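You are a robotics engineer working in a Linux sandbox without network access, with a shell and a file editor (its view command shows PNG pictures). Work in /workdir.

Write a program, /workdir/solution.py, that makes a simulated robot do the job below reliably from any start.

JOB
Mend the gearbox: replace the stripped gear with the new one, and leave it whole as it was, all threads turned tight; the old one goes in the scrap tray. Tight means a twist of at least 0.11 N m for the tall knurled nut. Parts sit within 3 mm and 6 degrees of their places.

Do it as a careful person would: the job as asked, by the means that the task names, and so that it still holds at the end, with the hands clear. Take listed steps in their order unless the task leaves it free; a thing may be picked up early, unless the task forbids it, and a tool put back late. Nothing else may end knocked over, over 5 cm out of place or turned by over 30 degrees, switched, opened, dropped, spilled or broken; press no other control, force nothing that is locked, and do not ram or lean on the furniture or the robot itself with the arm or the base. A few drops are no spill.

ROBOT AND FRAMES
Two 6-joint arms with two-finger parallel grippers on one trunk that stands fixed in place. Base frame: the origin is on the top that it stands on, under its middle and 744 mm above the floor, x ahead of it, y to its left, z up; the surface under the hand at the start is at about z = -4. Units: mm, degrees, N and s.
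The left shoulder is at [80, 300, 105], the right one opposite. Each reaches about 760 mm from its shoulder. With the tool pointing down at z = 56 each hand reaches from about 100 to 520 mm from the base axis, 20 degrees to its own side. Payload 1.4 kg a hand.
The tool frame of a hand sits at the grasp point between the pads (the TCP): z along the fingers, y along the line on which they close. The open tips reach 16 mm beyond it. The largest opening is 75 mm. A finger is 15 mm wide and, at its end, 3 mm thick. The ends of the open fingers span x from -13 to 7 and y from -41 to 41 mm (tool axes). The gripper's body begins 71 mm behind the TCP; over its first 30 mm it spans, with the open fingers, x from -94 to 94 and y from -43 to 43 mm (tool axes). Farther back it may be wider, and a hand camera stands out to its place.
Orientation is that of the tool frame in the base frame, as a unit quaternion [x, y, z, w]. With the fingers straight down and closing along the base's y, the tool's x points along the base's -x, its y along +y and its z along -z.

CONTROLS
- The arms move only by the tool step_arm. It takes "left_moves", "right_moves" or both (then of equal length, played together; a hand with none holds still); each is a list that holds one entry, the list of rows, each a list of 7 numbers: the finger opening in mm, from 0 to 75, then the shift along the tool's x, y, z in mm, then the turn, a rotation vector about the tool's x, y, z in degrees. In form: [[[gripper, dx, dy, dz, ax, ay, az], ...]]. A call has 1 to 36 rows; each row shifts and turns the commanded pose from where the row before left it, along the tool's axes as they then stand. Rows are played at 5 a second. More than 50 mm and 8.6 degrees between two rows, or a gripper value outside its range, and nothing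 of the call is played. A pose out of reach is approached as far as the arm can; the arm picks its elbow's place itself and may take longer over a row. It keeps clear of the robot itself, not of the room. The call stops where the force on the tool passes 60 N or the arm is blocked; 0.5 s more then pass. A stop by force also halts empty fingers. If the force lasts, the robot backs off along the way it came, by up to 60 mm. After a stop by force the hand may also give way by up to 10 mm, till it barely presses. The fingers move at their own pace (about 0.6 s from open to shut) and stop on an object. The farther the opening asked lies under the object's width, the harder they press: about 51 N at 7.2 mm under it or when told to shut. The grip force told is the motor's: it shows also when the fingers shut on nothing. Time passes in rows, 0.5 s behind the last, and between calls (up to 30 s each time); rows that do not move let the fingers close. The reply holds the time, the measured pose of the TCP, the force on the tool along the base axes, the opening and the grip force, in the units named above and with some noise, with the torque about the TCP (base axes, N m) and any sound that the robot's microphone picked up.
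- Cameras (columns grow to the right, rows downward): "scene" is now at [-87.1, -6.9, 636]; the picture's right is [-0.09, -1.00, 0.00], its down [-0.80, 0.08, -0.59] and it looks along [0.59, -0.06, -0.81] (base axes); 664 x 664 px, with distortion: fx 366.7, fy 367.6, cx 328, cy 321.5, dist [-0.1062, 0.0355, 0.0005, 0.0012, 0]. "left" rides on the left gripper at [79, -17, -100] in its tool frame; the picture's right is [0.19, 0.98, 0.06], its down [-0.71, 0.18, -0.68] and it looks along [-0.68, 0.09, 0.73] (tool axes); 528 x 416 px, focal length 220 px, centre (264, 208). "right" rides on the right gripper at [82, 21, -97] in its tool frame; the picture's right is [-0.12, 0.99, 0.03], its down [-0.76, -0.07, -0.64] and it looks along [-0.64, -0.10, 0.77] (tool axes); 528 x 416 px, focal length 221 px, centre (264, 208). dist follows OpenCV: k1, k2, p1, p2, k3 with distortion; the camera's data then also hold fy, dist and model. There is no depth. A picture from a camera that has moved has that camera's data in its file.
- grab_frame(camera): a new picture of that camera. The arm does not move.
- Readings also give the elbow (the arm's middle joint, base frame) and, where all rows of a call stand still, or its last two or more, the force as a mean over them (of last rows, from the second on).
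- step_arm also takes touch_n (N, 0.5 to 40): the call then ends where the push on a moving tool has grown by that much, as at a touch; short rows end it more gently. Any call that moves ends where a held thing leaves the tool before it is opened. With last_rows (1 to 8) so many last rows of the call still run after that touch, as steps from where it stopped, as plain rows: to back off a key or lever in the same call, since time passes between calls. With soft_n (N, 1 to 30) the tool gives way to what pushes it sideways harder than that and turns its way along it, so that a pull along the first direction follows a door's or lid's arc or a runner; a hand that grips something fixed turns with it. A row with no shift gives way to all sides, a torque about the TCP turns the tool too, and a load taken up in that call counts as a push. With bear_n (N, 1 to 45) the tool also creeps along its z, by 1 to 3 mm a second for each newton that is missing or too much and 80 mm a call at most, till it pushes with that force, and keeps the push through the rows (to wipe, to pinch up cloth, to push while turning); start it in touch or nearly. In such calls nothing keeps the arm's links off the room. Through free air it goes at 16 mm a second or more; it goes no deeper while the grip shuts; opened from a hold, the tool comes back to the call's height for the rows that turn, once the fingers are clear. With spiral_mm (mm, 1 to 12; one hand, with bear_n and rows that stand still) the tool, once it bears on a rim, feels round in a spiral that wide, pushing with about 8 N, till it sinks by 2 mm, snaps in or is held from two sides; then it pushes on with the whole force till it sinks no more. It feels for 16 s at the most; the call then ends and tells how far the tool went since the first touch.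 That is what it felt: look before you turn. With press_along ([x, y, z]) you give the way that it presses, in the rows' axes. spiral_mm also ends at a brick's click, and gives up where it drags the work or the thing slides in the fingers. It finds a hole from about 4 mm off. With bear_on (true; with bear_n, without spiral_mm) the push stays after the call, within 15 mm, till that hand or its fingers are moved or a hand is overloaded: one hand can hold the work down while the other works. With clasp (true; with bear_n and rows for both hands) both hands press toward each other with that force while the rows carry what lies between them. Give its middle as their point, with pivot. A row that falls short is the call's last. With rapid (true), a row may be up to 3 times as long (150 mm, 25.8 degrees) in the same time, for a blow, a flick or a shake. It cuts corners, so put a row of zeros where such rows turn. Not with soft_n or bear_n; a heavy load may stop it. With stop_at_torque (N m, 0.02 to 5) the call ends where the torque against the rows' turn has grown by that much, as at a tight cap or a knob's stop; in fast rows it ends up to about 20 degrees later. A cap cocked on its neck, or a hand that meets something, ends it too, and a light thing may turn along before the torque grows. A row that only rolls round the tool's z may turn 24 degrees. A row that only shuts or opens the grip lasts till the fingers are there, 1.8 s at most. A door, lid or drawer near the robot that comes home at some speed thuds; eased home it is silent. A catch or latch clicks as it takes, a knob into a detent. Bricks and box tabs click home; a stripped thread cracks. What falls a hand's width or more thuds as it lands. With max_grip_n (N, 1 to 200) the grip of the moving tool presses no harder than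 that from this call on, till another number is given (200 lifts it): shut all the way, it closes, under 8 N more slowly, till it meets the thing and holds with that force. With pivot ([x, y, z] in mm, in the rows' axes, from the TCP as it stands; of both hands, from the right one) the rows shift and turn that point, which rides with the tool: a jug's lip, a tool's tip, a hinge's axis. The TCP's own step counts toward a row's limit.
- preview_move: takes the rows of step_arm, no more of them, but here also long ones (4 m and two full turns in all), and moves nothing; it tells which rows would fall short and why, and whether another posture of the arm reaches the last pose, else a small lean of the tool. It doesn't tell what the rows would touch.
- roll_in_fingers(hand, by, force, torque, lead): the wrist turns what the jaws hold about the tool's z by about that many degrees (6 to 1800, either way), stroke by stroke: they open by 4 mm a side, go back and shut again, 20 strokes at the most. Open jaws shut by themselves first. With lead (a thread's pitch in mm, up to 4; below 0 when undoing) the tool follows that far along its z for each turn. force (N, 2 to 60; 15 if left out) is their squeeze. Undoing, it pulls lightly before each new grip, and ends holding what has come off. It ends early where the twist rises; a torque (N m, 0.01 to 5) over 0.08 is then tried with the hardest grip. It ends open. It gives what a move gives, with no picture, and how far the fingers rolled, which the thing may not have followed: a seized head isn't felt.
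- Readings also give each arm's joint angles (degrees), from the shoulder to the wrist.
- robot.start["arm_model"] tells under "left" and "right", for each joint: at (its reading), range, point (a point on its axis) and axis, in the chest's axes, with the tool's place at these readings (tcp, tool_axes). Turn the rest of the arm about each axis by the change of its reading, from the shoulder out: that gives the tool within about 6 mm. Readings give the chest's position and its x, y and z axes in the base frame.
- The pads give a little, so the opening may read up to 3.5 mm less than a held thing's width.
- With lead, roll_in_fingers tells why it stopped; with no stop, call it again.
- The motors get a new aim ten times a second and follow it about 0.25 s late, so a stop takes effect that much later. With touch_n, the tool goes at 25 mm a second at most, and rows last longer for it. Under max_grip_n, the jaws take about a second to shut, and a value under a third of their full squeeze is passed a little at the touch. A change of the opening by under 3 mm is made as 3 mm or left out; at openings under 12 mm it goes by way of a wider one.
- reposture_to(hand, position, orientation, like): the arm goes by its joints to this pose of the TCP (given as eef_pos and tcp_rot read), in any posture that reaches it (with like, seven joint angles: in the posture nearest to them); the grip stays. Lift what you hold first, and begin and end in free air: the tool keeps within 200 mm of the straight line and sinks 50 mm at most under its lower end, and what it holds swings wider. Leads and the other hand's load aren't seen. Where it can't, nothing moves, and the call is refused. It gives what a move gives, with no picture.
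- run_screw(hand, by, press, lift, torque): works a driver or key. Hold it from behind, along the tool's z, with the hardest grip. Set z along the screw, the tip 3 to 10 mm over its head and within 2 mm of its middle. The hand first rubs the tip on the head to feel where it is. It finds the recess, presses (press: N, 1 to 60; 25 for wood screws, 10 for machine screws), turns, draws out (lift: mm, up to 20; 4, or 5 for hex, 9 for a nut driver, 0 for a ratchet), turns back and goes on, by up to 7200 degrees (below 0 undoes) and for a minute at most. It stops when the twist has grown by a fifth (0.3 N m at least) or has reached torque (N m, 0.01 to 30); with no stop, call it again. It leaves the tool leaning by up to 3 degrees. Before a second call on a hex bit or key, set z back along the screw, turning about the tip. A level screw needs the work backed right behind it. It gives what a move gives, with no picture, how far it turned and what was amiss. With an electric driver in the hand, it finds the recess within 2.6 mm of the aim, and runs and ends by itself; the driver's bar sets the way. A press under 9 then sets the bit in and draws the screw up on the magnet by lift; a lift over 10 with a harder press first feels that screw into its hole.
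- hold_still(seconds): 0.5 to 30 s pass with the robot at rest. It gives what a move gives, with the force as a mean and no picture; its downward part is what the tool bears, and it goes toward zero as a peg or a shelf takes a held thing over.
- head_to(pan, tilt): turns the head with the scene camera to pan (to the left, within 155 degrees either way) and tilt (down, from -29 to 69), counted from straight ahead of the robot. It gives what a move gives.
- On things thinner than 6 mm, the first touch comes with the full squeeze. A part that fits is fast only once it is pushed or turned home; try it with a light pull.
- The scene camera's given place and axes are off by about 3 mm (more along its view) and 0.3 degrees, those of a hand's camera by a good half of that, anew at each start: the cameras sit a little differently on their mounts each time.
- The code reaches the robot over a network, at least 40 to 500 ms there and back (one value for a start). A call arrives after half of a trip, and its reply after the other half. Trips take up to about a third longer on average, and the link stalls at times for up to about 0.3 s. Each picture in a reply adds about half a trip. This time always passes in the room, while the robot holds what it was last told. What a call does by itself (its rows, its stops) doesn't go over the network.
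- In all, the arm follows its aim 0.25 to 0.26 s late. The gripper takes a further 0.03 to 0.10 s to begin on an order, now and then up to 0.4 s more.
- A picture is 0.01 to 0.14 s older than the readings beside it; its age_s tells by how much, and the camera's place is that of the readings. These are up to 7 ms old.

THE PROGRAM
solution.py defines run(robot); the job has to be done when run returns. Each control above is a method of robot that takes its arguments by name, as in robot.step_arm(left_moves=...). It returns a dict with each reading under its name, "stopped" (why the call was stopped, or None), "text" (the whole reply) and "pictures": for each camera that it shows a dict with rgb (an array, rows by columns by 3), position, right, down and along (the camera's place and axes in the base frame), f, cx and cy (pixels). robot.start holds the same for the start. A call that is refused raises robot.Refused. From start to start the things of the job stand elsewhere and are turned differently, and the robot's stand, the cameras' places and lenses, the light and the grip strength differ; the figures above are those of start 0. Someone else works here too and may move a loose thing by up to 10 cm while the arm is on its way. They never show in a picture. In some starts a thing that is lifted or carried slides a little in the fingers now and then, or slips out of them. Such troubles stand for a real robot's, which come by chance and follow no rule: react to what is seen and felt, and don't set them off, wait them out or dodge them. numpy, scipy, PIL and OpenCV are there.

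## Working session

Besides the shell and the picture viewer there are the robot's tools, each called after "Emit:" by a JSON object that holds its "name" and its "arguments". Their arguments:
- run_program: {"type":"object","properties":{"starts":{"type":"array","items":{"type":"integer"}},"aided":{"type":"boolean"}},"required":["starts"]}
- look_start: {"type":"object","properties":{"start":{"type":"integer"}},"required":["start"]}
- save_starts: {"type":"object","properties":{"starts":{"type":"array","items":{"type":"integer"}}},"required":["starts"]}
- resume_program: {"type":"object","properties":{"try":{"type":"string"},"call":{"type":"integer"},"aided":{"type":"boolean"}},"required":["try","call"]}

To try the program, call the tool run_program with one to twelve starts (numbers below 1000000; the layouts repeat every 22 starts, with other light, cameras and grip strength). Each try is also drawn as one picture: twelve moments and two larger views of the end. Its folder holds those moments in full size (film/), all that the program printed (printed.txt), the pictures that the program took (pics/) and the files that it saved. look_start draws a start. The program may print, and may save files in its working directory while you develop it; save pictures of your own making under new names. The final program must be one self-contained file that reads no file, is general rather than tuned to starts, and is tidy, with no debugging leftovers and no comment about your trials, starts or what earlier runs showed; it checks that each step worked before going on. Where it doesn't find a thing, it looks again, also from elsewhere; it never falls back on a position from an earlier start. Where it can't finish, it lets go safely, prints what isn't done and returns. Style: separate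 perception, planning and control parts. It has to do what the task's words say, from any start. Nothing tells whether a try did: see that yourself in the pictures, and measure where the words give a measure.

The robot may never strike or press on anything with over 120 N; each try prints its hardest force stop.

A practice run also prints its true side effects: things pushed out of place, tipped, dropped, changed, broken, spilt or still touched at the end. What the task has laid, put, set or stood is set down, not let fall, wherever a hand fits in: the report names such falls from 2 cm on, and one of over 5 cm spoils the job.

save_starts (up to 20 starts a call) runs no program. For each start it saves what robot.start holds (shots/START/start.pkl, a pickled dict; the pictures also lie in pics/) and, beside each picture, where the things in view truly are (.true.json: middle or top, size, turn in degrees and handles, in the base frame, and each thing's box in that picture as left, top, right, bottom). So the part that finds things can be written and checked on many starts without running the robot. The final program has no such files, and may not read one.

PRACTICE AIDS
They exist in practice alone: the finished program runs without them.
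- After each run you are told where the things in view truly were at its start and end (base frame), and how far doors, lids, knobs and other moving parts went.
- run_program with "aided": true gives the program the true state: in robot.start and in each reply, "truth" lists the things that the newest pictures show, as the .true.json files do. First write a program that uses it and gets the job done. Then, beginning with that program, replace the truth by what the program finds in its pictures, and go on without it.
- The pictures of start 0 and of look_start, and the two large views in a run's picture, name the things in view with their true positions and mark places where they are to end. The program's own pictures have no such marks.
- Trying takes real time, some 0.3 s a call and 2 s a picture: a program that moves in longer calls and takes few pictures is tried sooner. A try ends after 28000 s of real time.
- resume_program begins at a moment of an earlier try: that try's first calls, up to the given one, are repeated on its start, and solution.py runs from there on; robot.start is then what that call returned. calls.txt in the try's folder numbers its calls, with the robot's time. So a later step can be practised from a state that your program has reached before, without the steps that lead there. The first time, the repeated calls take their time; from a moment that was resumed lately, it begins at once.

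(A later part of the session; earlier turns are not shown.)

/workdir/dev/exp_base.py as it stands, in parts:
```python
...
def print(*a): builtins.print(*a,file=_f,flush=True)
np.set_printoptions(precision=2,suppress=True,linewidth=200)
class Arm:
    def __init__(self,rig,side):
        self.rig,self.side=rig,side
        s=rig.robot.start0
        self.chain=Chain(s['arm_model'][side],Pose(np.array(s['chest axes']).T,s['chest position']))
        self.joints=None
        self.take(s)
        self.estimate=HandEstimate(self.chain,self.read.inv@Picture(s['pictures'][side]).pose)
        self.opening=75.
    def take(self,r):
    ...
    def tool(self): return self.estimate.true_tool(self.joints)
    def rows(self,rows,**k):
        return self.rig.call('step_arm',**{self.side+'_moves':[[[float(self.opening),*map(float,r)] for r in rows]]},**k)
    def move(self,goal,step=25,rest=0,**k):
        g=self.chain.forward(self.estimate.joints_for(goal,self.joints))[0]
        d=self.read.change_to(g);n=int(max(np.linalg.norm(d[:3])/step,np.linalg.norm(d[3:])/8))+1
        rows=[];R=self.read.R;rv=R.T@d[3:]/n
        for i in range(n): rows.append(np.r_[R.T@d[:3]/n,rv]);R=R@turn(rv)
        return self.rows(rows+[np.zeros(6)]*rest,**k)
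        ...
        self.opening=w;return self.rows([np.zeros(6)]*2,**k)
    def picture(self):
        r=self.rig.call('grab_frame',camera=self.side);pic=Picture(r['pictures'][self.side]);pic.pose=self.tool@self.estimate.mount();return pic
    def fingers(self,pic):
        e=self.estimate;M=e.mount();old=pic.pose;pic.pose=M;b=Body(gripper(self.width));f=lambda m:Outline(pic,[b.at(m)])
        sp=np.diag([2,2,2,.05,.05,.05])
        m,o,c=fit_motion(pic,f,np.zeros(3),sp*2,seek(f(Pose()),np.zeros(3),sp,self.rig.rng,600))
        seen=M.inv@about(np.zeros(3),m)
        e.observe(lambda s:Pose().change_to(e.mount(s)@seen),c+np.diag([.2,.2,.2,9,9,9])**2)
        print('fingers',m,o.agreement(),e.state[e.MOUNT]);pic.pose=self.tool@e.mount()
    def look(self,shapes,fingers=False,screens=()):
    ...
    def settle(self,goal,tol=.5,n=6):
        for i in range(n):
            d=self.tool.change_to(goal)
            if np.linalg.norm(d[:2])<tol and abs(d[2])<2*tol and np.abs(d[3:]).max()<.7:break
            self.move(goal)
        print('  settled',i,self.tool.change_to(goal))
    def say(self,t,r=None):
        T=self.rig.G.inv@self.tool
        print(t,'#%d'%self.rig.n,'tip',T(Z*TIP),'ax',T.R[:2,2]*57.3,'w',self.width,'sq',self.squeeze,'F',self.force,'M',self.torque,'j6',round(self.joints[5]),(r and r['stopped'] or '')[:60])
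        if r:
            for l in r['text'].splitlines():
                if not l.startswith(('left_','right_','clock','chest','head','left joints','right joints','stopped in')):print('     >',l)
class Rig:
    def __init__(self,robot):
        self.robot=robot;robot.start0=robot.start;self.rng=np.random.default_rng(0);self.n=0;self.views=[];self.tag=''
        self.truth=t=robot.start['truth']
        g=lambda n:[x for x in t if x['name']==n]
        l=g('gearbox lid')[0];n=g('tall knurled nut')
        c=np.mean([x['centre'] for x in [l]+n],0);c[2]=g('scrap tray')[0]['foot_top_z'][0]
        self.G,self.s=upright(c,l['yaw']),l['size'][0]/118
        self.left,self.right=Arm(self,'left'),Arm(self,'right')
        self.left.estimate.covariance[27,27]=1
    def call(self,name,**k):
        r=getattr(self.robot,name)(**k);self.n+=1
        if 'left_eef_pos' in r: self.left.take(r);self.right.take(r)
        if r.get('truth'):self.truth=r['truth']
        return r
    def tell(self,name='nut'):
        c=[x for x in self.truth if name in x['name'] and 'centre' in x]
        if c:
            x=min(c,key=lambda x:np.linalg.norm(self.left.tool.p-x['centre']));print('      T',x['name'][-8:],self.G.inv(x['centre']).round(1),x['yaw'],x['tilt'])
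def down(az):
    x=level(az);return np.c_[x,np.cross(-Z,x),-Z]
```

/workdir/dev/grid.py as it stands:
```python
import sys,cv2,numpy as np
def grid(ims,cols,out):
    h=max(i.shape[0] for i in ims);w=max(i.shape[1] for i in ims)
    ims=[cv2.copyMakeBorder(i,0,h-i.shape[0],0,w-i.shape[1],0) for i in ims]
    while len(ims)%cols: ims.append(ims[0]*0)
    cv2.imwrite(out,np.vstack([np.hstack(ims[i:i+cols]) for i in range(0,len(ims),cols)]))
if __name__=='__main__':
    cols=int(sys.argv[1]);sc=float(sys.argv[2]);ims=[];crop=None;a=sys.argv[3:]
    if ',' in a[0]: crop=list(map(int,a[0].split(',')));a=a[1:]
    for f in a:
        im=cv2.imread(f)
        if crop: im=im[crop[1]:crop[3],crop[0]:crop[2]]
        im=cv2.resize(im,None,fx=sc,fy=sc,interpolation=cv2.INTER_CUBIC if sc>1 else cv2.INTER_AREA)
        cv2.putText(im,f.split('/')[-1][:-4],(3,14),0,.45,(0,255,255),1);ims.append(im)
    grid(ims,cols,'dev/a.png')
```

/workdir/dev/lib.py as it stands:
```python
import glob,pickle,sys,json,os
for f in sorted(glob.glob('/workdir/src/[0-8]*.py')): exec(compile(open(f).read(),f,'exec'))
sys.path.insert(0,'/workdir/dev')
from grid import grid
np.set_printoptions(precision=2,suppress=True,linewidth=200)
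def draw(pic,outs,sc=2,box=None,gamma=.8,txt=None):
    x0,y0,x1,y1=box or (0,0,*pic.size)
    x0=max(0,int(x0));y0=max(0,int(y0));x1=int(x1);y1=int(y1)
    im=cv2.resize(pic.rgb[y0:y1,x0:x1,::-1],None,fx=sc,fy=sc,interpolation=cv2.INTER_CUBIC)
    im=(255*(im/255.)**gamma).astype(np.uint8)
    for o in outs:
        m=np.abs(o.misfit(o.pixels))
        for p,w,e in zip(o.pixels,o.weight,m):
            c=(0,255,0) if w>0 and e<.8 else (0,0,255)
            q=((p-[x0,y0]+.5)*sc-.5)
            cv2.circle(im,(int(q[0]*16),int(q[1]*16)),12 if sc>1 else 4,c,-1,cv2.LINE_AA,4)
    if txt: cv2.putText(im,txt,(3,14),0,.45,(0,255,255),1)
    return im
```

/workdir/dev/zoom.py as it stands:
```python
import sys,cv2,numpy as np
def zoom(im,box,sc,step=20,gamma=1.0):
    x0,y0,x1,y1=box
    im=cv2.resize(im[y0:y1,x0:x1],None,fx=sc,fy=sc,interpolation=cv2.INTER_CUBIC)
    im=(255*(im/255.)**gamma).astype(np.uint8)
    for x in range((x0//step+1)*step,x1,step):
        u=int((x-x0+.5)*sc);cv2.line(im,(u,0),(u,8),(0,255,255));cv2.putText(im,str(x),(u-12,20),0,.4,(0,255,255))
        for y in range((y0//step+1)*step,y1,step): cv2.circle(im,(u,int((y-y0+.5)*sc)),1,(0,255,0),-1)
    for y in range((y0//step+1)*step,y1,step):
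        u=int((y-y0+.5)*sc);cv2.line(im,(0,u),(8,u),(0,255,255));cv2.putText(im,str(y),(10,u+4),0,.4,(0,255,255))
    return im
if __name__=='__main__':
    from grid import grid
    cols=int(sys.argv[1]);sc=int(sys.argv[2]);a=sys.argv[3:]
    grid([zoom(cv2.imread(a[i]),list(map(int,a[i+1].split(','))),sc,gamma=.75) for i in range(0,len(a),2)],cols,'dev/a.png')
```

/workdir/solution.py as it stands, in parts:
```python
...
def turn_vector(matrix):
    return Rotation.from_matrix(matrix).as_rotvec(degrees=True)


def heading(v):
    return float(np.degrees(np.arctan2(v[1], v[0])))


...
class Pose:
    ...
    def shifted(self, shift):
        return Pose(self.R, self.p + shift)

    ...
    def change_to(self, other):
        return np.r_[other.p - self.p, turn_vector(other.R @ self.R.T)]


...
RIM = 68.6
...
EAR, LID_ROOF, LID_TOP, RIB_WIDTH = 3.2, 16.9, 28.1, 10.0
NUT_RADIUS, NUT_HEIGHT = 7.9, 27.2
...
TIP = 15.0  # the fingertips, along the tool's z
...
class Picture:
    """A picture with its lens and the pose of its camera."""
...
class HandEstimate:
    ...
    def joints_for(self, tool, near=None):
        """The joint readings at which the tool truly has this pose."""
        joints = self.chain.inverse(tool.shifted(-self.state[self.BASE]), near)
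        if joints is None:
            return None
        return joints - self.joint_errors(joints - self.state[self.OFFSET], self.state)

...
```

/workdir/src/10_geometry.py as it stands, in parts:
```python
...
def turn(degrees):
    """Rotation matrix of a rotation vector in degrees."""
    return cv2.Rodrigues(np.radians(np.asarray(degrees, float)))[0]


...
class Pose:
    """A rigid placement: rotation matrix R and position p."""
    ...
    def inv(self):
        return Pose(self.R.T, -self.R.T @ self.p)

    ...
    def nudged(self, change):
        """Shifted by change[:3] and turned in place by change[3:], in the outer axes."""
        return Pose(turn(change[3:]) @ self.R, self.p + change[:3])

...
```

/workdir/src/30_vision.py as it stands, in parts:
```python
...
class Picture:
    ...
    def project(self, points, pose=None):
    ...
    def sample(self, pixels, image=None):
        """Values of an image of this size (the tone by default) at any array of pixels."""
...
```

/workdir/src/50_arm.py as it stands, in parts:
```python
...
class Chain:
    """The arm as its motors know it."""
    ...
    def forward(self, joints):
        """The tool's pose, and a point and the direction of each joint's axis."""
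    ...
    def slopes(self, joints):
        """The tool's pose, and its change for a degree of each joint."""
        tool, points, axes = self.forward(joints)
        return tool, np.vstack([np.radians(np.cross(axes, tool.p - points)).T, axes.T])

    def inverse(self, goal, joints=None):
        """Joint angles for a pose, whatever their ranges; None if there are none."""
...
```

```bash
cd /workdir/dev; grep -v "settled\|fingers" ../runs/006_start0/log.txt | sed 's/  */ /g' | cut -c1-130 | sed -n '98,116p'; cat > t.py <<'E'
from lib import *
for st in(0,2,4,5,13,22):
  L=pickle.load(open(f'/workdir/runs/004_start{st}/log.pkl','rb'));s=L[0][2]
  for arm in('left','right'):
    ch=Chain(s['arm_model'][arm],Pose(None,s['chest position']))
    rd=lambda r:Pose(Rotation.from_quat(r[arm+'_tcp_rot']).as_matrix(),r[arm+'_eef_pos'])
    D=[];C=Pose();prev=s
    for k,a,r in L:
        if k!='step':continue
        if np.linalg.norm(rd(r).p-rd(prev).p)>3:
            for row in a[0]:C=C@Pose(turn(row[4:]),row[1:4])
            q=np.array(r[arm+'_joint angles'])[ch.USED];q0=np.array(prev[arm+'_joint angles'])[ch.USED]
            tool,pts,ax=ch.forward(q);J=ch.slopes(q)[1]
            lev=np.einsum("ij,ij->i", np.cross(tool(-120 * Z) - pts, -Z), ax) / 100
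            tq=np.degrees(J[:3]).T@r[arm+'_mean force']/1000+J[3:].T@r[arm+'_wrist_torque']
            D.append((C,q,np.sign(q-q0),lev,tq))
        prev=r
    def res(x,full=False):
        C0=rd(s).nudged(x)
        E=np.array([q-ch.inverse(C0@C,q) for C,q,*_ in D]);o=[];co=[]
        for j in range(6):
            A=np.array([[d[3][j],d[4][j]] for d in D]);c=np.linalg.lstsq(A,E[:,j],rcond=1e-4)[0];o.append(E[:,j]-A@c);co.append(c)
        return (np.array(o),np.array(co),E) if full else np.concatenate(o)
    r=least_squares(res,np.zeros(6),diff_step=None,x_scale=1,method='lm',jac=lambda x:np.array([(res(x+e)-res(x))*5 for e in np.eye(6)*.2]).T)
    o,co,E=res(r.x,True)
    print(st,arm[0],r.x.round(1),'lev',co[1:5,0],'tq',co[:,1],'res',o.std(1),'sdE',E.std(0))
E
python3 t.py | sed 's/  */ /g'
```

```text
rolled #152 tip [-47.41 0.05 81.55] ax [-0.66 0.95] w 13.9 sq 30.5 F [ 2.8 -1.2 1.3] M [ 0. 0.03 -0.06] j6 87 
 T rled nut [-45.3 0.9 83. ] 92.0 0
pulled #153 tip [-47.73 -0.94 81.61] ax [-0.67 0.78] w 13.9 sq 30.1 F [ 0.7 -0.4 -3.2] M [ 0.07 0.06 -0.05] j6 87 
 T rled nut [-45.3 0.9 83. ] 92.0 0
shut #160 tip [-42.68 7.99 84.4 ] ax [0.56 1.69] w 1.0 sq 0.0 F [11.3 -1.8 -5.8] M [ 0.01 0.04 -0.05] j6 -87 
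rolled #161 tip [-74.22 -72.07 87.08] ax [ -5.69 -13.44] w 0.0 sq 39.2 F [ 1. -1.1 1.3] M [-0.02 -0.01 -0.04] j6 89 
 T rled nut [-45.3 0.9 83. ] 15.0 0
pulled #162 tip [-74. -72.4 91.23] ax [ -5.62 -13.68] w 0.0 sq 39.2 F [-2.6 1.5 -1.4] M [ 0. -0.02 0. ] j6 89 
 T rled nut [-45.3 0.9 83. ] 15.0 0
lifted #163 tip [-74.11 -72.41 91.23] ax [ -5.62 -13.68] w 0.0 sq 39.7 F [-1.6 -0.4 0. ] M [0.03 0.03 0. ] j6 89 
 > left hand out of reach, approached as far as the arm can: row 1 (row 1: joint 4 at its end (1 is at the shoulder); short by 7.0
 look 164 327 0.72 [-2.3 0.13 -0.66 0.72 -0.43 0.12] size -1.09
 T rled nut [-45.3 0.9 83. ] 15.0 0
 look 166 412 0.85 [-2.03 0.29 -0.73 -0.04 -0.81 -0.32] size -0.97
 look 168 106 0.96 [ 1. -0.73 1.11 0.52 0.72 0.27] size -1.01
over #168 tip [-69.98 -91.31 28.56] ax [0.27 0.18] w 0.0 sq 39.6 F [ 0.1 -0.3 0.1] M [0.01 0.02 0.03] j6 2 
down #169 tip [-69.42 -91.17 26.91] ax [0.27 0.11] w 0.0 sq 39.1 F [1.1 0.3 3.1] M [-0.1 -0.27 0.04] j6 2 
down #170 tip [-69.11 -91.19 26.97] ax [0.28 0.23] w 0.0 sq 40.2 F [0.2 2.9 3.6] M [-0.18 -0.33 0.09] j6 2 
down #171 tip [-69.2 -91.11 26.98] ax [0.28 0.24] w 0.0 sq 39.4 F [-0.6 1.9 4.7] M [-0.26 -0.51 0.04] j6 2 Traceback (most recent call last):
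  File "/workdir/dev/t.py", line 15, in <module>
    tq=np.degrees(J[:3]).T@r[arm+'_mean force']/1000+J[3:].T@r[arm+'_wrist_torque']
                           ~^^^^^^^^^^^^^^^^^^^
KeyError: 'left_mean force'
```

```bash
cd /workdir/dev; grep -n "" ../runs/006_start0/log.txt | sed 's/  */ /g' | cut -c1-250 | sed -n '105,124p;131,132p' | grep -v "T rled"; python3 - <<'E'
import pickle
L=pickle.load(open(f'/workdir/runs/004_start0/log.pkl','rb'))
print([k for k in L[2][2].keys()])
E
python3 grid.py 4 1 120,60,520,300 ../runs/006_start0/film/0[89]* ../runs/006_start0/film/1*
```

```text
105:down #134 tip [ 7.96 -91.21 27.55] ax [0.55 0.77] w 25.6 sq 0.0 F [-1.6 -0.1 9.1] M [-0.43 -0.86 0.02] j6 4 
106:down #135 tip [ 8.65 -91.69 27.38] ax [0.6 0.89] w 25.6 sq 0.1 F [-2.3 0.6 9.5] M [-0.49 -1.05 -0.08] j6 4 
107:down #136 tip [ 8.55 -91.2 26.99] ax [0.78 1.2 ] w 25.6 sq 0.2 F [-2.9 1.3 10.5] M [-0.54 -1.1 -0.03] j6 4 
108:down #137 tip [ 8.71 -90.88 26.99] ax [0.78 1.2 ] w 25.6 sq 0.1 F [-3.5 1.9 9.7] M [-0.67 -1.29 0. ] j6 4 
109:down #138 tip [ 8.83 -90.74 26.72] ax [0.91 1.28] w 25.6 sq 0.1 F [-2.6 1.6 11.1] M [-0.71 -1.32 0. ] j6 4 
110: look 139 116 0.9 [ 1.05 -0.24 0.24 0.22 0.84 0.19] size -0.97
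112: look 143 164 0.87 [0.73 0.52 1.2 0.12 0.9 0.09] size -0.99
114: settled 2 [-0.42 0.16 -0.76 0.22 0.24 0.07]
115: look 148 265 0.85 [ 0.04 -0.07 -0.54 0.04 0.2 -0.04] size -0.97
117: settled 2 [ 0.71 0.24 0.91 -0.07 -0.05 -0. ]
118:shut #151 tip [-44.62 -0.52 81.13] ax [ 0.07 -0.25] w 13.9 sq 30.3 F [1.4 1.3 2.8] M [-0.02 0.04 -0.02] j6 -86 
119:rolled #152 tip [-47.41 0.05 81.55] ax [-0.66 0.95] w 13.9 sq 30.5 F [ 2.8 -1.2 1.3] M [ 0. 0.03 -0.06] j6 87 
121:pulled #153 tip [-47.73 -0.94 81.61] ax [-0.67 0.78] w 13.9 sq 30.1 F [ 0.7 -0.4 -3.2] M [ 0.07 0.06 -0.05] j6 87 
123: settled 2 [-17.19 8.08 -1.65 1.86 3.9 0.88]
124:shut #160 tip [-42.68 7.99 84.4 ] ax [0.56 1.69] w 1.0 sq 0.0 F [11.3 -1.8 -5.8] M [ 0.01 0.04 -0.05] j6 -87 
131: look 164 327 0.72 [-2.3 0.13 -0.66 0.72 -0.43 0.12] size -1.09
['stopped', 'text', 'clock', 'left_eef_pos', 'left_tcp_rot', 'left_ft_force', 'left_mean force', 'left_wrist_torque', 'left_width', 'left_finger_force', 'left_joint angles', 'left_elbow', 'right_eef_pos', 'right_tcp_rot', 'right_ft_force', 'right_mean force', 'right_wrist_torque', 'right_width', 'right_finger_force', 'right_joint angles', 'right_elbow', "left joints allow a turn about the tool's z of", 'chest position', 'chest axes', 'head pan, tilt', 'truth', 'pictures']
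```

View /workdir/dev/a.png

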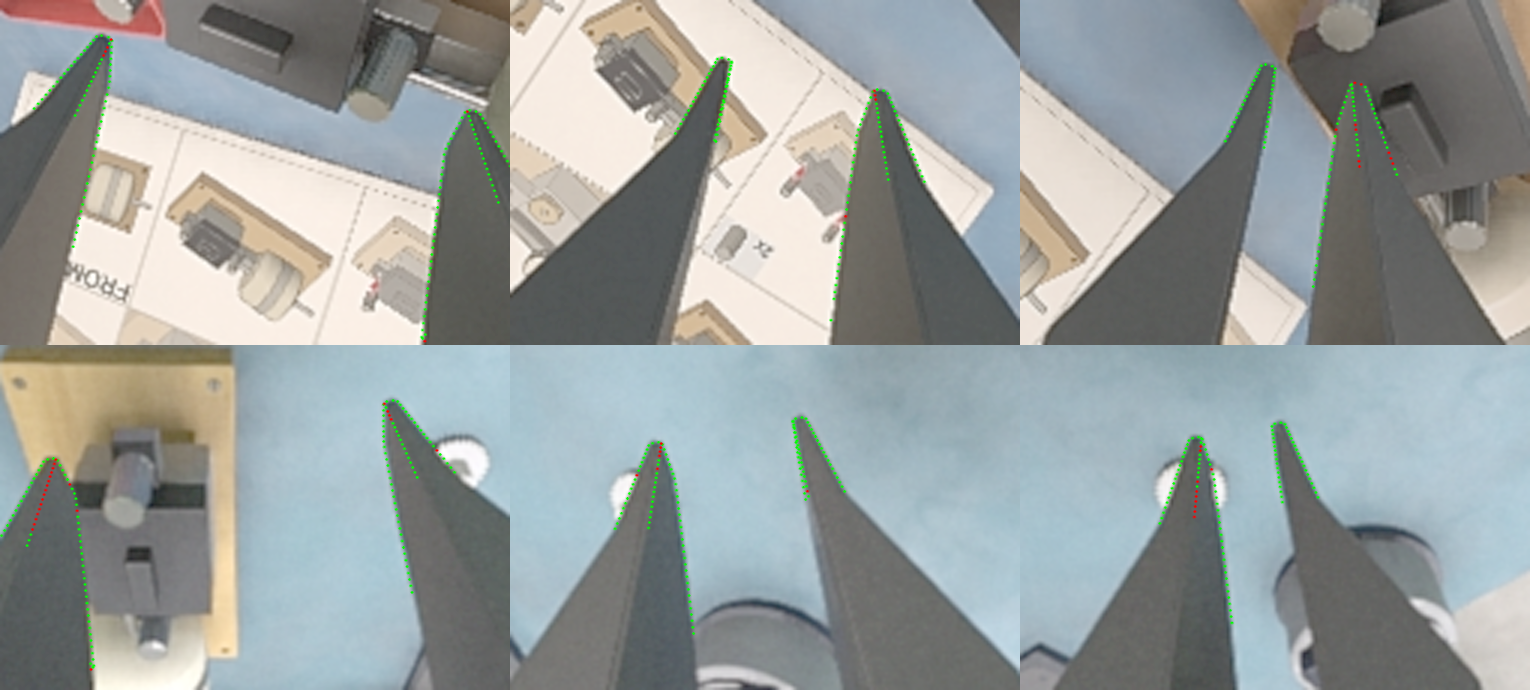

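```bash
cd /workdir; sed -i "s#'dev/a.png'#'/workdir/dev/a.png'#" dev/grid.py dev/zoom.py; cd dev; sed -i "s/r\[arm+'_mean force'\]/r.get(arm+'_mean force',r[arm+'_ft_force'])/" t.py; python3 t.py | sed 's/  */ /g'; cp t.py fitsag.py; cd ..
cat > dev/exp1.py <<'E'
def run(robot):
  rig=Rig(robot)
  try:
    G=rig.G
    for a,off in((rig.left,[-20,-30,150]),(rig.right,[140,-60,150])):
      a.fingers(Picture(robot.start['pictures'][a.side]))
      a.rows([[0,0,-20,0,0,0]]*2)
      home=heading(a.chain.points[0]-G(off))
      for az in(50,0,-50):
        a.move(Pose(down(home+az),G(off)),rest=2);a.look(1,True)
      a.move(Pose(down(180),[250,250 if a is rig.left else -250,140]))
    a,b=rig.left,rig.right
    b.move(Pose(down(-115)@turn(Y*-25),[170,-190,110]),rest=2)
    out=[]
    for az,w in((30,75),(70,75),(115,75),(160,75),(205,75),(205,20),(115,20),(30,20)):
        a.opening=w;a.move(Pose(down(az),[190,20,120]),rest=2);p=b.picture();p.tone=None
        out.append((p.rgb,p.focal,p.pose.R,p.pose.p,a.tool.R,a.tool.p,w))
    pickle.dump(out,open('side.pkl','wb'))
  finally: pickle.dump(rig.views,open('views.pkl','wb'))
E
cat src/[0-8]*.py dev/exp_base.py dev/exp1.py > solution.py
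```

```text
0 l [-1.9 1.1 -3. 0.3 0.4 0.2] lev [-0.09 -0.13 0.34 -0.33] tq [ 0.98 -0.47 0.16 0.2 -0.2 1.18] res [0.19 0.17 0.34 0.27 0.25 0.33] sdE [0.23 0.23 0.37 0.29 0.27 0.34]
0 r [ -0.3 0.4 -15.3 0. -0.1 -0. ] lev [ 0. -0.04 1.17 -0.05] tq [ 0.22 -0.46 0.17 -0.02 1.32 0. ] res [0.11 0.38 0.3 0.49 0.2 0.25] sdE [0.11 0.4 0.32 0.59 0.21 0.25]
2 l [-0.3 0.3 0.6 -0.1 -0.1 0.1] lev [-0.02 0.07 0.64 0.04] tq [ 0.74 -0.52 0.11 -0.28 -0.03 0.76] res [0.19 0.3 0.41 0.48 0.25 0.32] sdE [0.21 0.33 0.42 0.54 0.25 0.33]
2 r [ 0.2 -0.1 -14.8 -0.2 -0.1 -0.1] lev [-0.08 -0.01 0.6 0.11] tq [ 0.49 -1.01 0.62 -0.19 -0.55 0.19] res [0.19 0.28 0.19 0.2 0.17 0.35] sdE [0.21 0.38 0.43 0.32 0.19 0.35]
4 l [-1.2 0.6 -2.5 0.4 0.4 0.2] lev [-0.14 -0.11 0.49 -0.19] tq [-0.03 -0.2 0.14 0.19 0.89 1.17] res [0.18 0.32 0.4 0.29 0.27 0.27] sdE [0.18 0.35 0.42 0.32 0.29 0.29]
4 r [ -0.3 0.1 -13.7 0.1 -0.3 0. ] lev [-0.06 -0.07 1.01 -0.05] tq [ 0.18 -0.49 0.2 0.03 -0.11 -1.25] res [0.15 0.22 0.35 0.3 0.25 0.29] sdE [0.15 0.27 0.39 0.44 0.25 0.32]
5 l [-0.9 0.2 -4.3 0.1 -0.1 0.1] lev [-0.02 -0.02 0.27 0.08] tq [ 0.83 -0.89 0.24 -0.23 -0.88 1.88] res [0.19 0.19 0.25 0.25 0.2 0.23] sdE [0.21 0.25 0.29 0.27 0.21 0.26]
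5 r [ -1.5 0.1 -17.6 -0.1 -0.1 -0.1] lev [-0.06 0.05 0.04 -0.05] tq [ 0.23 -0.97 0.4 -0.27 -1.02 1.1 ] res [0.18 0.21 0.15 0.19 0.23 0.24] sdE [0.18 0.35 0.33 0.24 0.24 0.26]
13 l [-0.1 -1.2 -3.7 0. -0.1 -0. ] lev [-0.05 0.09 0.37 0.09] tq [ 0.25 -0.55 0.2 0.07 0.04 1.04] res [0.13 0.31 0.41 0.27 0.24 0.24] sdE [0.14 0.35 0.43 0.29 0.24 0.25]
13 r [ -1.6 -0. -15.7 -0.2 -0. 0. ] lev [-0.01 -0.07 0.02 -0. ] tq [ 0.12 -0.73 0.29 -0.2 -0.25 0.51] res [0.1 0.26 0.31 0.33 0.22 0.23] sdE [0.1 0.3 0.35 0.34 0.22 0.23]
22 l [-1.4 1.8 -2.5 0.2 0.4 0.1] lev [-0.07 -0.12 0.52 -0.13] tq [ 0.39 -0.98 0.42 0.05 -0.34 0.81] res [0.22 0.28 0.4 0.31 0.2 0.29] sdE [0.23 0.37 0.47 0.33 0.21 0.3 ]
22 r [ -1.5 0.1 -13.2 0. -0.2 -0.1] lev [ 0.02 -0.11 1.17 -0.3 ] tq [-0.18 -0.75 0.47 -0.09 -0.9 -0.14] res [0.17 0.34 0.23 0.52 0.15 0.27] sdE [0.17 0.42 0.41 0.62 0.18 0.29]
```

Emit:
{"name": "run_program", "arguments": {"starts": [0], "aided": true}}

```text
start 0: the program ran to its end; ended at 52 s after 33 calls; force stops 0; side effects: none; picture: runs/007_start0/film.png
truly, at the start (base frame, mm): new gear middle [262.0, -15.0, 7.0], turned 78.0 degrees; gearbox lid middle [326.0, 124.0, 75.0], turned -96.0 degrees; tall knurled nut middle [332.0, 169.0, 78.0], turned -96.0 degrees; tall knurled nut middle [321.0, 79.0, 78.0], turned -96.0 degrees; scrap top [388.0, -29.0, 0.0], turned 103.0 degrees; scrap tray middle [388.0, -29.0, 9.0], turned 103.0 degrees; gearbox leaflet middle [614.0, 94.0, 124.0], turned -86.0 degrees
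truly, at the end (base frame, mm): new gear middle [262.0, -15.0, 7.0], turned 78.0 degrees; gearbox lid middle [326.0, 124.0, 75.0], turned -96.0 degrees; tall knurled nut middle [332.0, 169.0, 78.0], turned -96.0 degrees; tall knurled nut middle [321.0, 79.0, 78.0], turned -96.0 degrees; scrap top [388.0, -29.0, 0.0], turned 103.0 degrees; scrap tray middle [388.0, -29.0, 9.0], turned 103.0 degrees; gearbox leaflet middle [614.0, 94.0, 124.0], turned -86.0 degrees
```

```bash
cd /workdir/dev; cat >> lib.py <<'E'
def mkpic(rgb,f,R,p):
    return Picture(dict(rgb=rgb,f=f,cx=264,cy=208,right=R[:,0],down=R[:,1],along=R[:,2],position=p))
E
cat > t.py <<'E'
from lib import *
ims=[]
for i,(rgb,f,R,p,TR,Tp,w) in enumerate(pickle.load(open('../runs/007_start0/side.pkl','rb'))):
    if i not in(0,2,4,6):continue
    pic=mkpic(rgb,f[0],R,p);T=Pose(TR,Tp);print(T.inv(p))
    us,zs=np.meshgrid(np.arange(-130,110,.35),np.arange(-200,40,.35))
    P=np.stack([us,us*0,zs] if i in(0,4) else [us*0-44,us+10,zs],-1)
    im=(255*(pic.sample(pic.project(T(P)),pic.rgb)[...,::-1]/255.)**.6).astype(np.uint8).copy()
    for x in range(-120,111,20):
        for z in range(-200,41,20): cv2.circle(im,(int((x+130-(10 if i in(2,6) else 0))/.35),int((z+200)/.35)),2+2*(x==z==0),(0,0,255),-1)
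    ims.append(im)
grid(ims,2,'a.png')
E
python3 t.py
```

```text
[-230.43  218.53  -48.14]
[-239.44 -208.6   -48.54]
[ 207.68 -237.51  -48.47]
[-238.19 -210.8   -45.16]
```

View /workdir/dev/a.png

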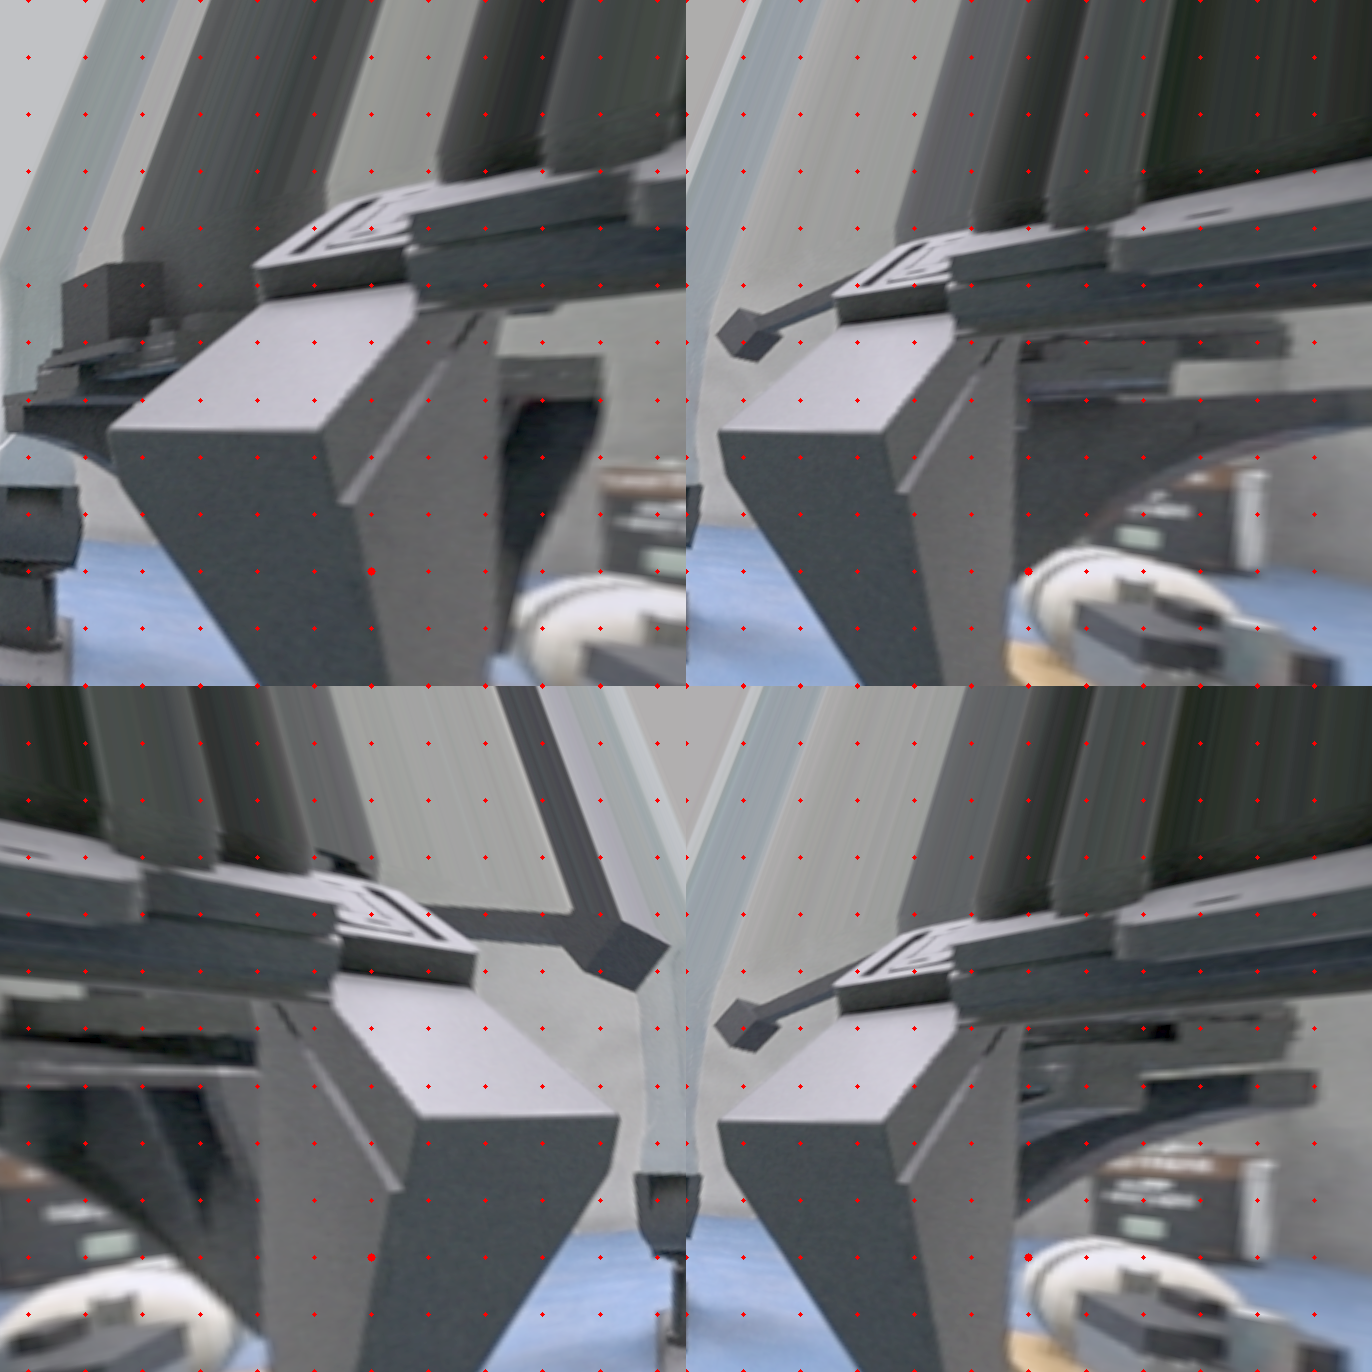

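```bash
cd /workdir; python3 - <<'E'
s=open('dev/exp_base.py').read()
a=s.index("    def rows(self");b=s.index("    def picture(")
s=s[:a]+'''    def send(self,qs,**k):
        rows=[]
        for q in qs:
            g=self.chain.forward(q)[0];d=self.command.change_to(g)
            n=int(max(np.linalg.norm(d[:3])/45,np.linalg.norm(d[3:])/(25 if k.get('rapid') else 8.5)))+1;c0=self.command
            for i in range(n):
                c=c0.nudged(d*(i+1)/n);e=self.command.inv@c;self.command=c
                rows.append([float(self.opening),*map(float,e.p),*map(float,turn_vector(e.R))])
        self.qc=qs[-1]
        for i in range(0,len(rows),36): r=self.rig.call('step_arm',**{self.side+'_moves':[rows[i:i+36]]},**k)
        self.rig.log.append((self.rig.tag,self.qc,self.joints,np.array(r.get(self.side+'_mean force',self.force)),self.torque,self.width))
        return r
    def follow(self,poses,push=None,rest=0,**k):
        qs=[];q=self.joints
        for p in poses:
            q=self.estimate.joints_for(p,q)
            qs.append(q+self.trim+(0 if push is None else np.degrees(np.degrees(self.chain.slopes(q)[1][:3]).T@push/1000/STIFF)))
        self.aim=poses[-1]
        return self.send(qs+qs[-1:]*rest,**k)
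    def move(self,goal,step=25,**k):
        d=self.aim.change_to(goal);n=int(max(np.linalg.norm(d[:3])/step,np.linalg.norm(d[3:])/8))+1
        self.trim=np.zeros(6)
        return self.follow([self.aim.nudged(d*(i+1)/n) for i in range(n)],**k)
    def roll(self,by,step=8,rise=0,**k):
        n=int(abs(by)/step)+1;self.trim=np.zeros(6)
        return self.follow([self.aim.nudged(np.array([0,0,rise,0,0,by])*(i+1)/n) for i in range(n)],**k)
    def grip(self,w,**k):
        self.opening=w;return self.send([self.qc]*2,**k)
'''+s[b:]
s=s.replace("self.opening=75.","self.opening=75.;self.command=self.read;self.aim=self.read;self.trim=np.zeros(6);self.qc=self.joints")
s=s.replace("            self.move(goal)\n","            if i: self.trim=np.clip(self.trim+self.estimate.joints_for(goal,self.joints)-self.joints,-1.5,1.5);self.follow([goal])\n            else: self.move(goal,step=4)\n")
s=s.replace("self.views=[];","self.views=[];self.log=[];").replace("class Arm:","STIFF=np.array([80,80,80,10,10,10.])\nclass Arm:")
open('dev/exp_base.py','w').write(s)
E
cat > dev/exp1.py <<'E'
def run(robot):
  rig=Rig(robot)
  try:
    a=rig.left;G=rig.G;yaw=heading(G.R@X)
    a.fingers(Picture(robot.start['pictures']['left']))
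    a.move(a.aim.shifted([-10,0,35]))
    home=heading(a.chain.points[0]-G.p)
    for az,off in((60,[-20,-30,150]),(-50,[20,-10,145]),(0,[30,0,140])):
        a.move(Pose(down(home+az),G(off)),rest=2);a.look(1,True)
    q0=a.qc;rig.tag='sweep'
    for d in list(np.arange(0,1.3,.15))+list(np.arange(1.05,-1.3,-.15))+list(np.arange(-1.05,.1,.15)): a.send([q0+d])
    for tag,pat in(('d1',[1,-1,.8,-.8,.6,-.6,.5,-.5,.4,-.4,.3,-.3,0]),('d2',np.repeat([1,-.9,.75,-.6,.5,-.42,.35,-.3,0],2)),('slow',None)):
      rig.tag=tag
      for i in range(6):
        q=q0+rig.rng.normal(size=6)*1.2
        a.send([q+x*np.array([.7,-1,1,1,1,1]) for x in pat] if pat is not None else list(np.linspace(a.qc,q,6)[1:]))
    s=a.scale;top=G(np.array([48,0,RIM+EAR+NUT_HEIGHT])*s)
    a.opening=26;rig.tag=''
    a.settle(Pose(down(home),top+Z*(TIP+4)));a.look(1);rig.tell()
    a.settle(Pose(down(home),top+Z*(TIP-9)));a.grip(0);a.say('shut')
    q0=a.qc
    for j in range(5):
        rig.tag='stiff%d'%j
        for d in(1,2,1,0,-1,-2,-1,0): a.send([q0+np.eye(6)[j]*d*(1 if j<3 else 2)]*4)
    for g in(15,25,35,200):
        a.grip(26);a.settle(Pose(down(home+40),top+Z*(TIP-9)));a.grip(0,max_grip_n=g);a.say('shut');rig.tell();rig.tag='twist%d'%g
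        o=[]
        for d in(1,1,1,1,2,2,4,4,8,8,16,16):
            r=a.roll(-d);o.append((a.torque[2],(a.qc-a.joints)[5]))
            if 'sound' in r['text'] or 'crack' in r['text']: a.say('',r)
        print(np.array(o).T);a.say('twisted',r);rig.tell()
        for t in(.06,.12,.2):
            r=rig.call('step_arm',left_moves=[[[0,0,0,0,0,0,2]]*10],stop_at_torque=t);a.say('torque stop %g'%t,r)
            d=a.command.change_to(a.read);a.command=a.command.nudged(np.r_[0,0,0,-a.command.R[:,2]*d[5]]);a.qc=a.chain.inverse(a.command,a.joints)
        a.aim=a.tool;rig.tell()
    a.grip(26);a.move(a.aim.shifted(Z*25))
  finally: pickle.dump(rig.log,open('log.pkl','wb'))
E
cat src/[0-8]*.py dev/exp_base.py dev/exp1.py > solution.py
```

```text
(no output)
```

Emit:
{"name": "run_program", "arguments": {"starts": [0,4], "aided": true}}

```text
start 0: the program ran to its end; ended at 292 s after 206 calls; force stops 0; side effects: the hand isn't clear of sg nut; picture: runs/008_start0/film.png
truly, at the start (base frame, mm): new gear middle [262.0, -15.0, 7.0], turned 78.0 degrees; gearbox lid middle [326.0, 124.0, 75.0], turned -96.0 degrees; tall knurled nut middle [332.0, 169.0, 78.0], turned -96.0 degrees; tall knurled nut middle [321.0, 79.0, 78.0], turned -96.0 degrees; scrap top [388.0, -29.0, 0.0], turned 103.0 degrees; scrap tray middle [388.0, -29.0, 9.0], turned 103.0 degrees; gearbox leaflet middle [614.0, 94.0, 124.0], turned -86.0 degrees
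truly, at the end (base frame, mm): new gear middle [262.0, -15.0, 7.0], turned 78.0 degrees; gearbox lid middle [327.0, 125.0, 75.0], turned -96.0 degrees; tall knurled nut middle [332.0, 169.0, 78.0], turned -96.0 degrees; tall knurled nut middle [321.0, 79.0, 78.0], turned -110.0 degrees; scrap top [388.0, -29.0, 0.0], turned 103.0 degrees; scrap tray middle [388.0, -29.0, 9.0], turned 103.0 degrees; gearbox leaflet middle [614.0, 94.0, 124.0], turned -86.0 degrees

start 4: the program ran to its end; ended at 307 s after 189 calls; force stops 0; side effects: the hand isn't clear of sg nut; picture: runs/008_start4/film.png
truly, at the start (base frame, mm): new gear middle [217.0, 112.0, 6.0], turned 177.0 degrees; gearbox lid middle [289.0, 142.0, 78.0], turned -87.0 degrees; tall knurled nut middle [287.0, 189.0, 82.0], turned 153.0 degrees; tall knurled nut middle [292.0, 94.0, 82.0], turned 94.0 degrees; scrap top [369.0, 4.0, -2.0], turned -163.0 degrees; gearbox leaflet middle [589.0, 135.0, 125.0], turned -88.0 degrees; scrap tray middle [369.0, 4.0, 8.0], turned -163.0 degrees
truly, at the end (base frame, mm): new gear middle [217.0, 112.0, 6.0], turned 177.0 degrees; gearbox lid middle [289.0, 142.0, 78.0], turned -87.0 degrees; tall knurled nut middle [287.0, 189.0, 82.0], turned 153.0 degrees; tall knurled nut middle [292.0, 94.0, 81.0], turned -14.0 degrees; scrap top [369.0, 4.0, -2.0], turned -163.0 degrees; scrap tray middle [369.0, 4.0, 8.0], turned -163.0 degrees; gearbox leaflet middle [589.0, 135.0, 125.0], turned -88.0 degrees
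```

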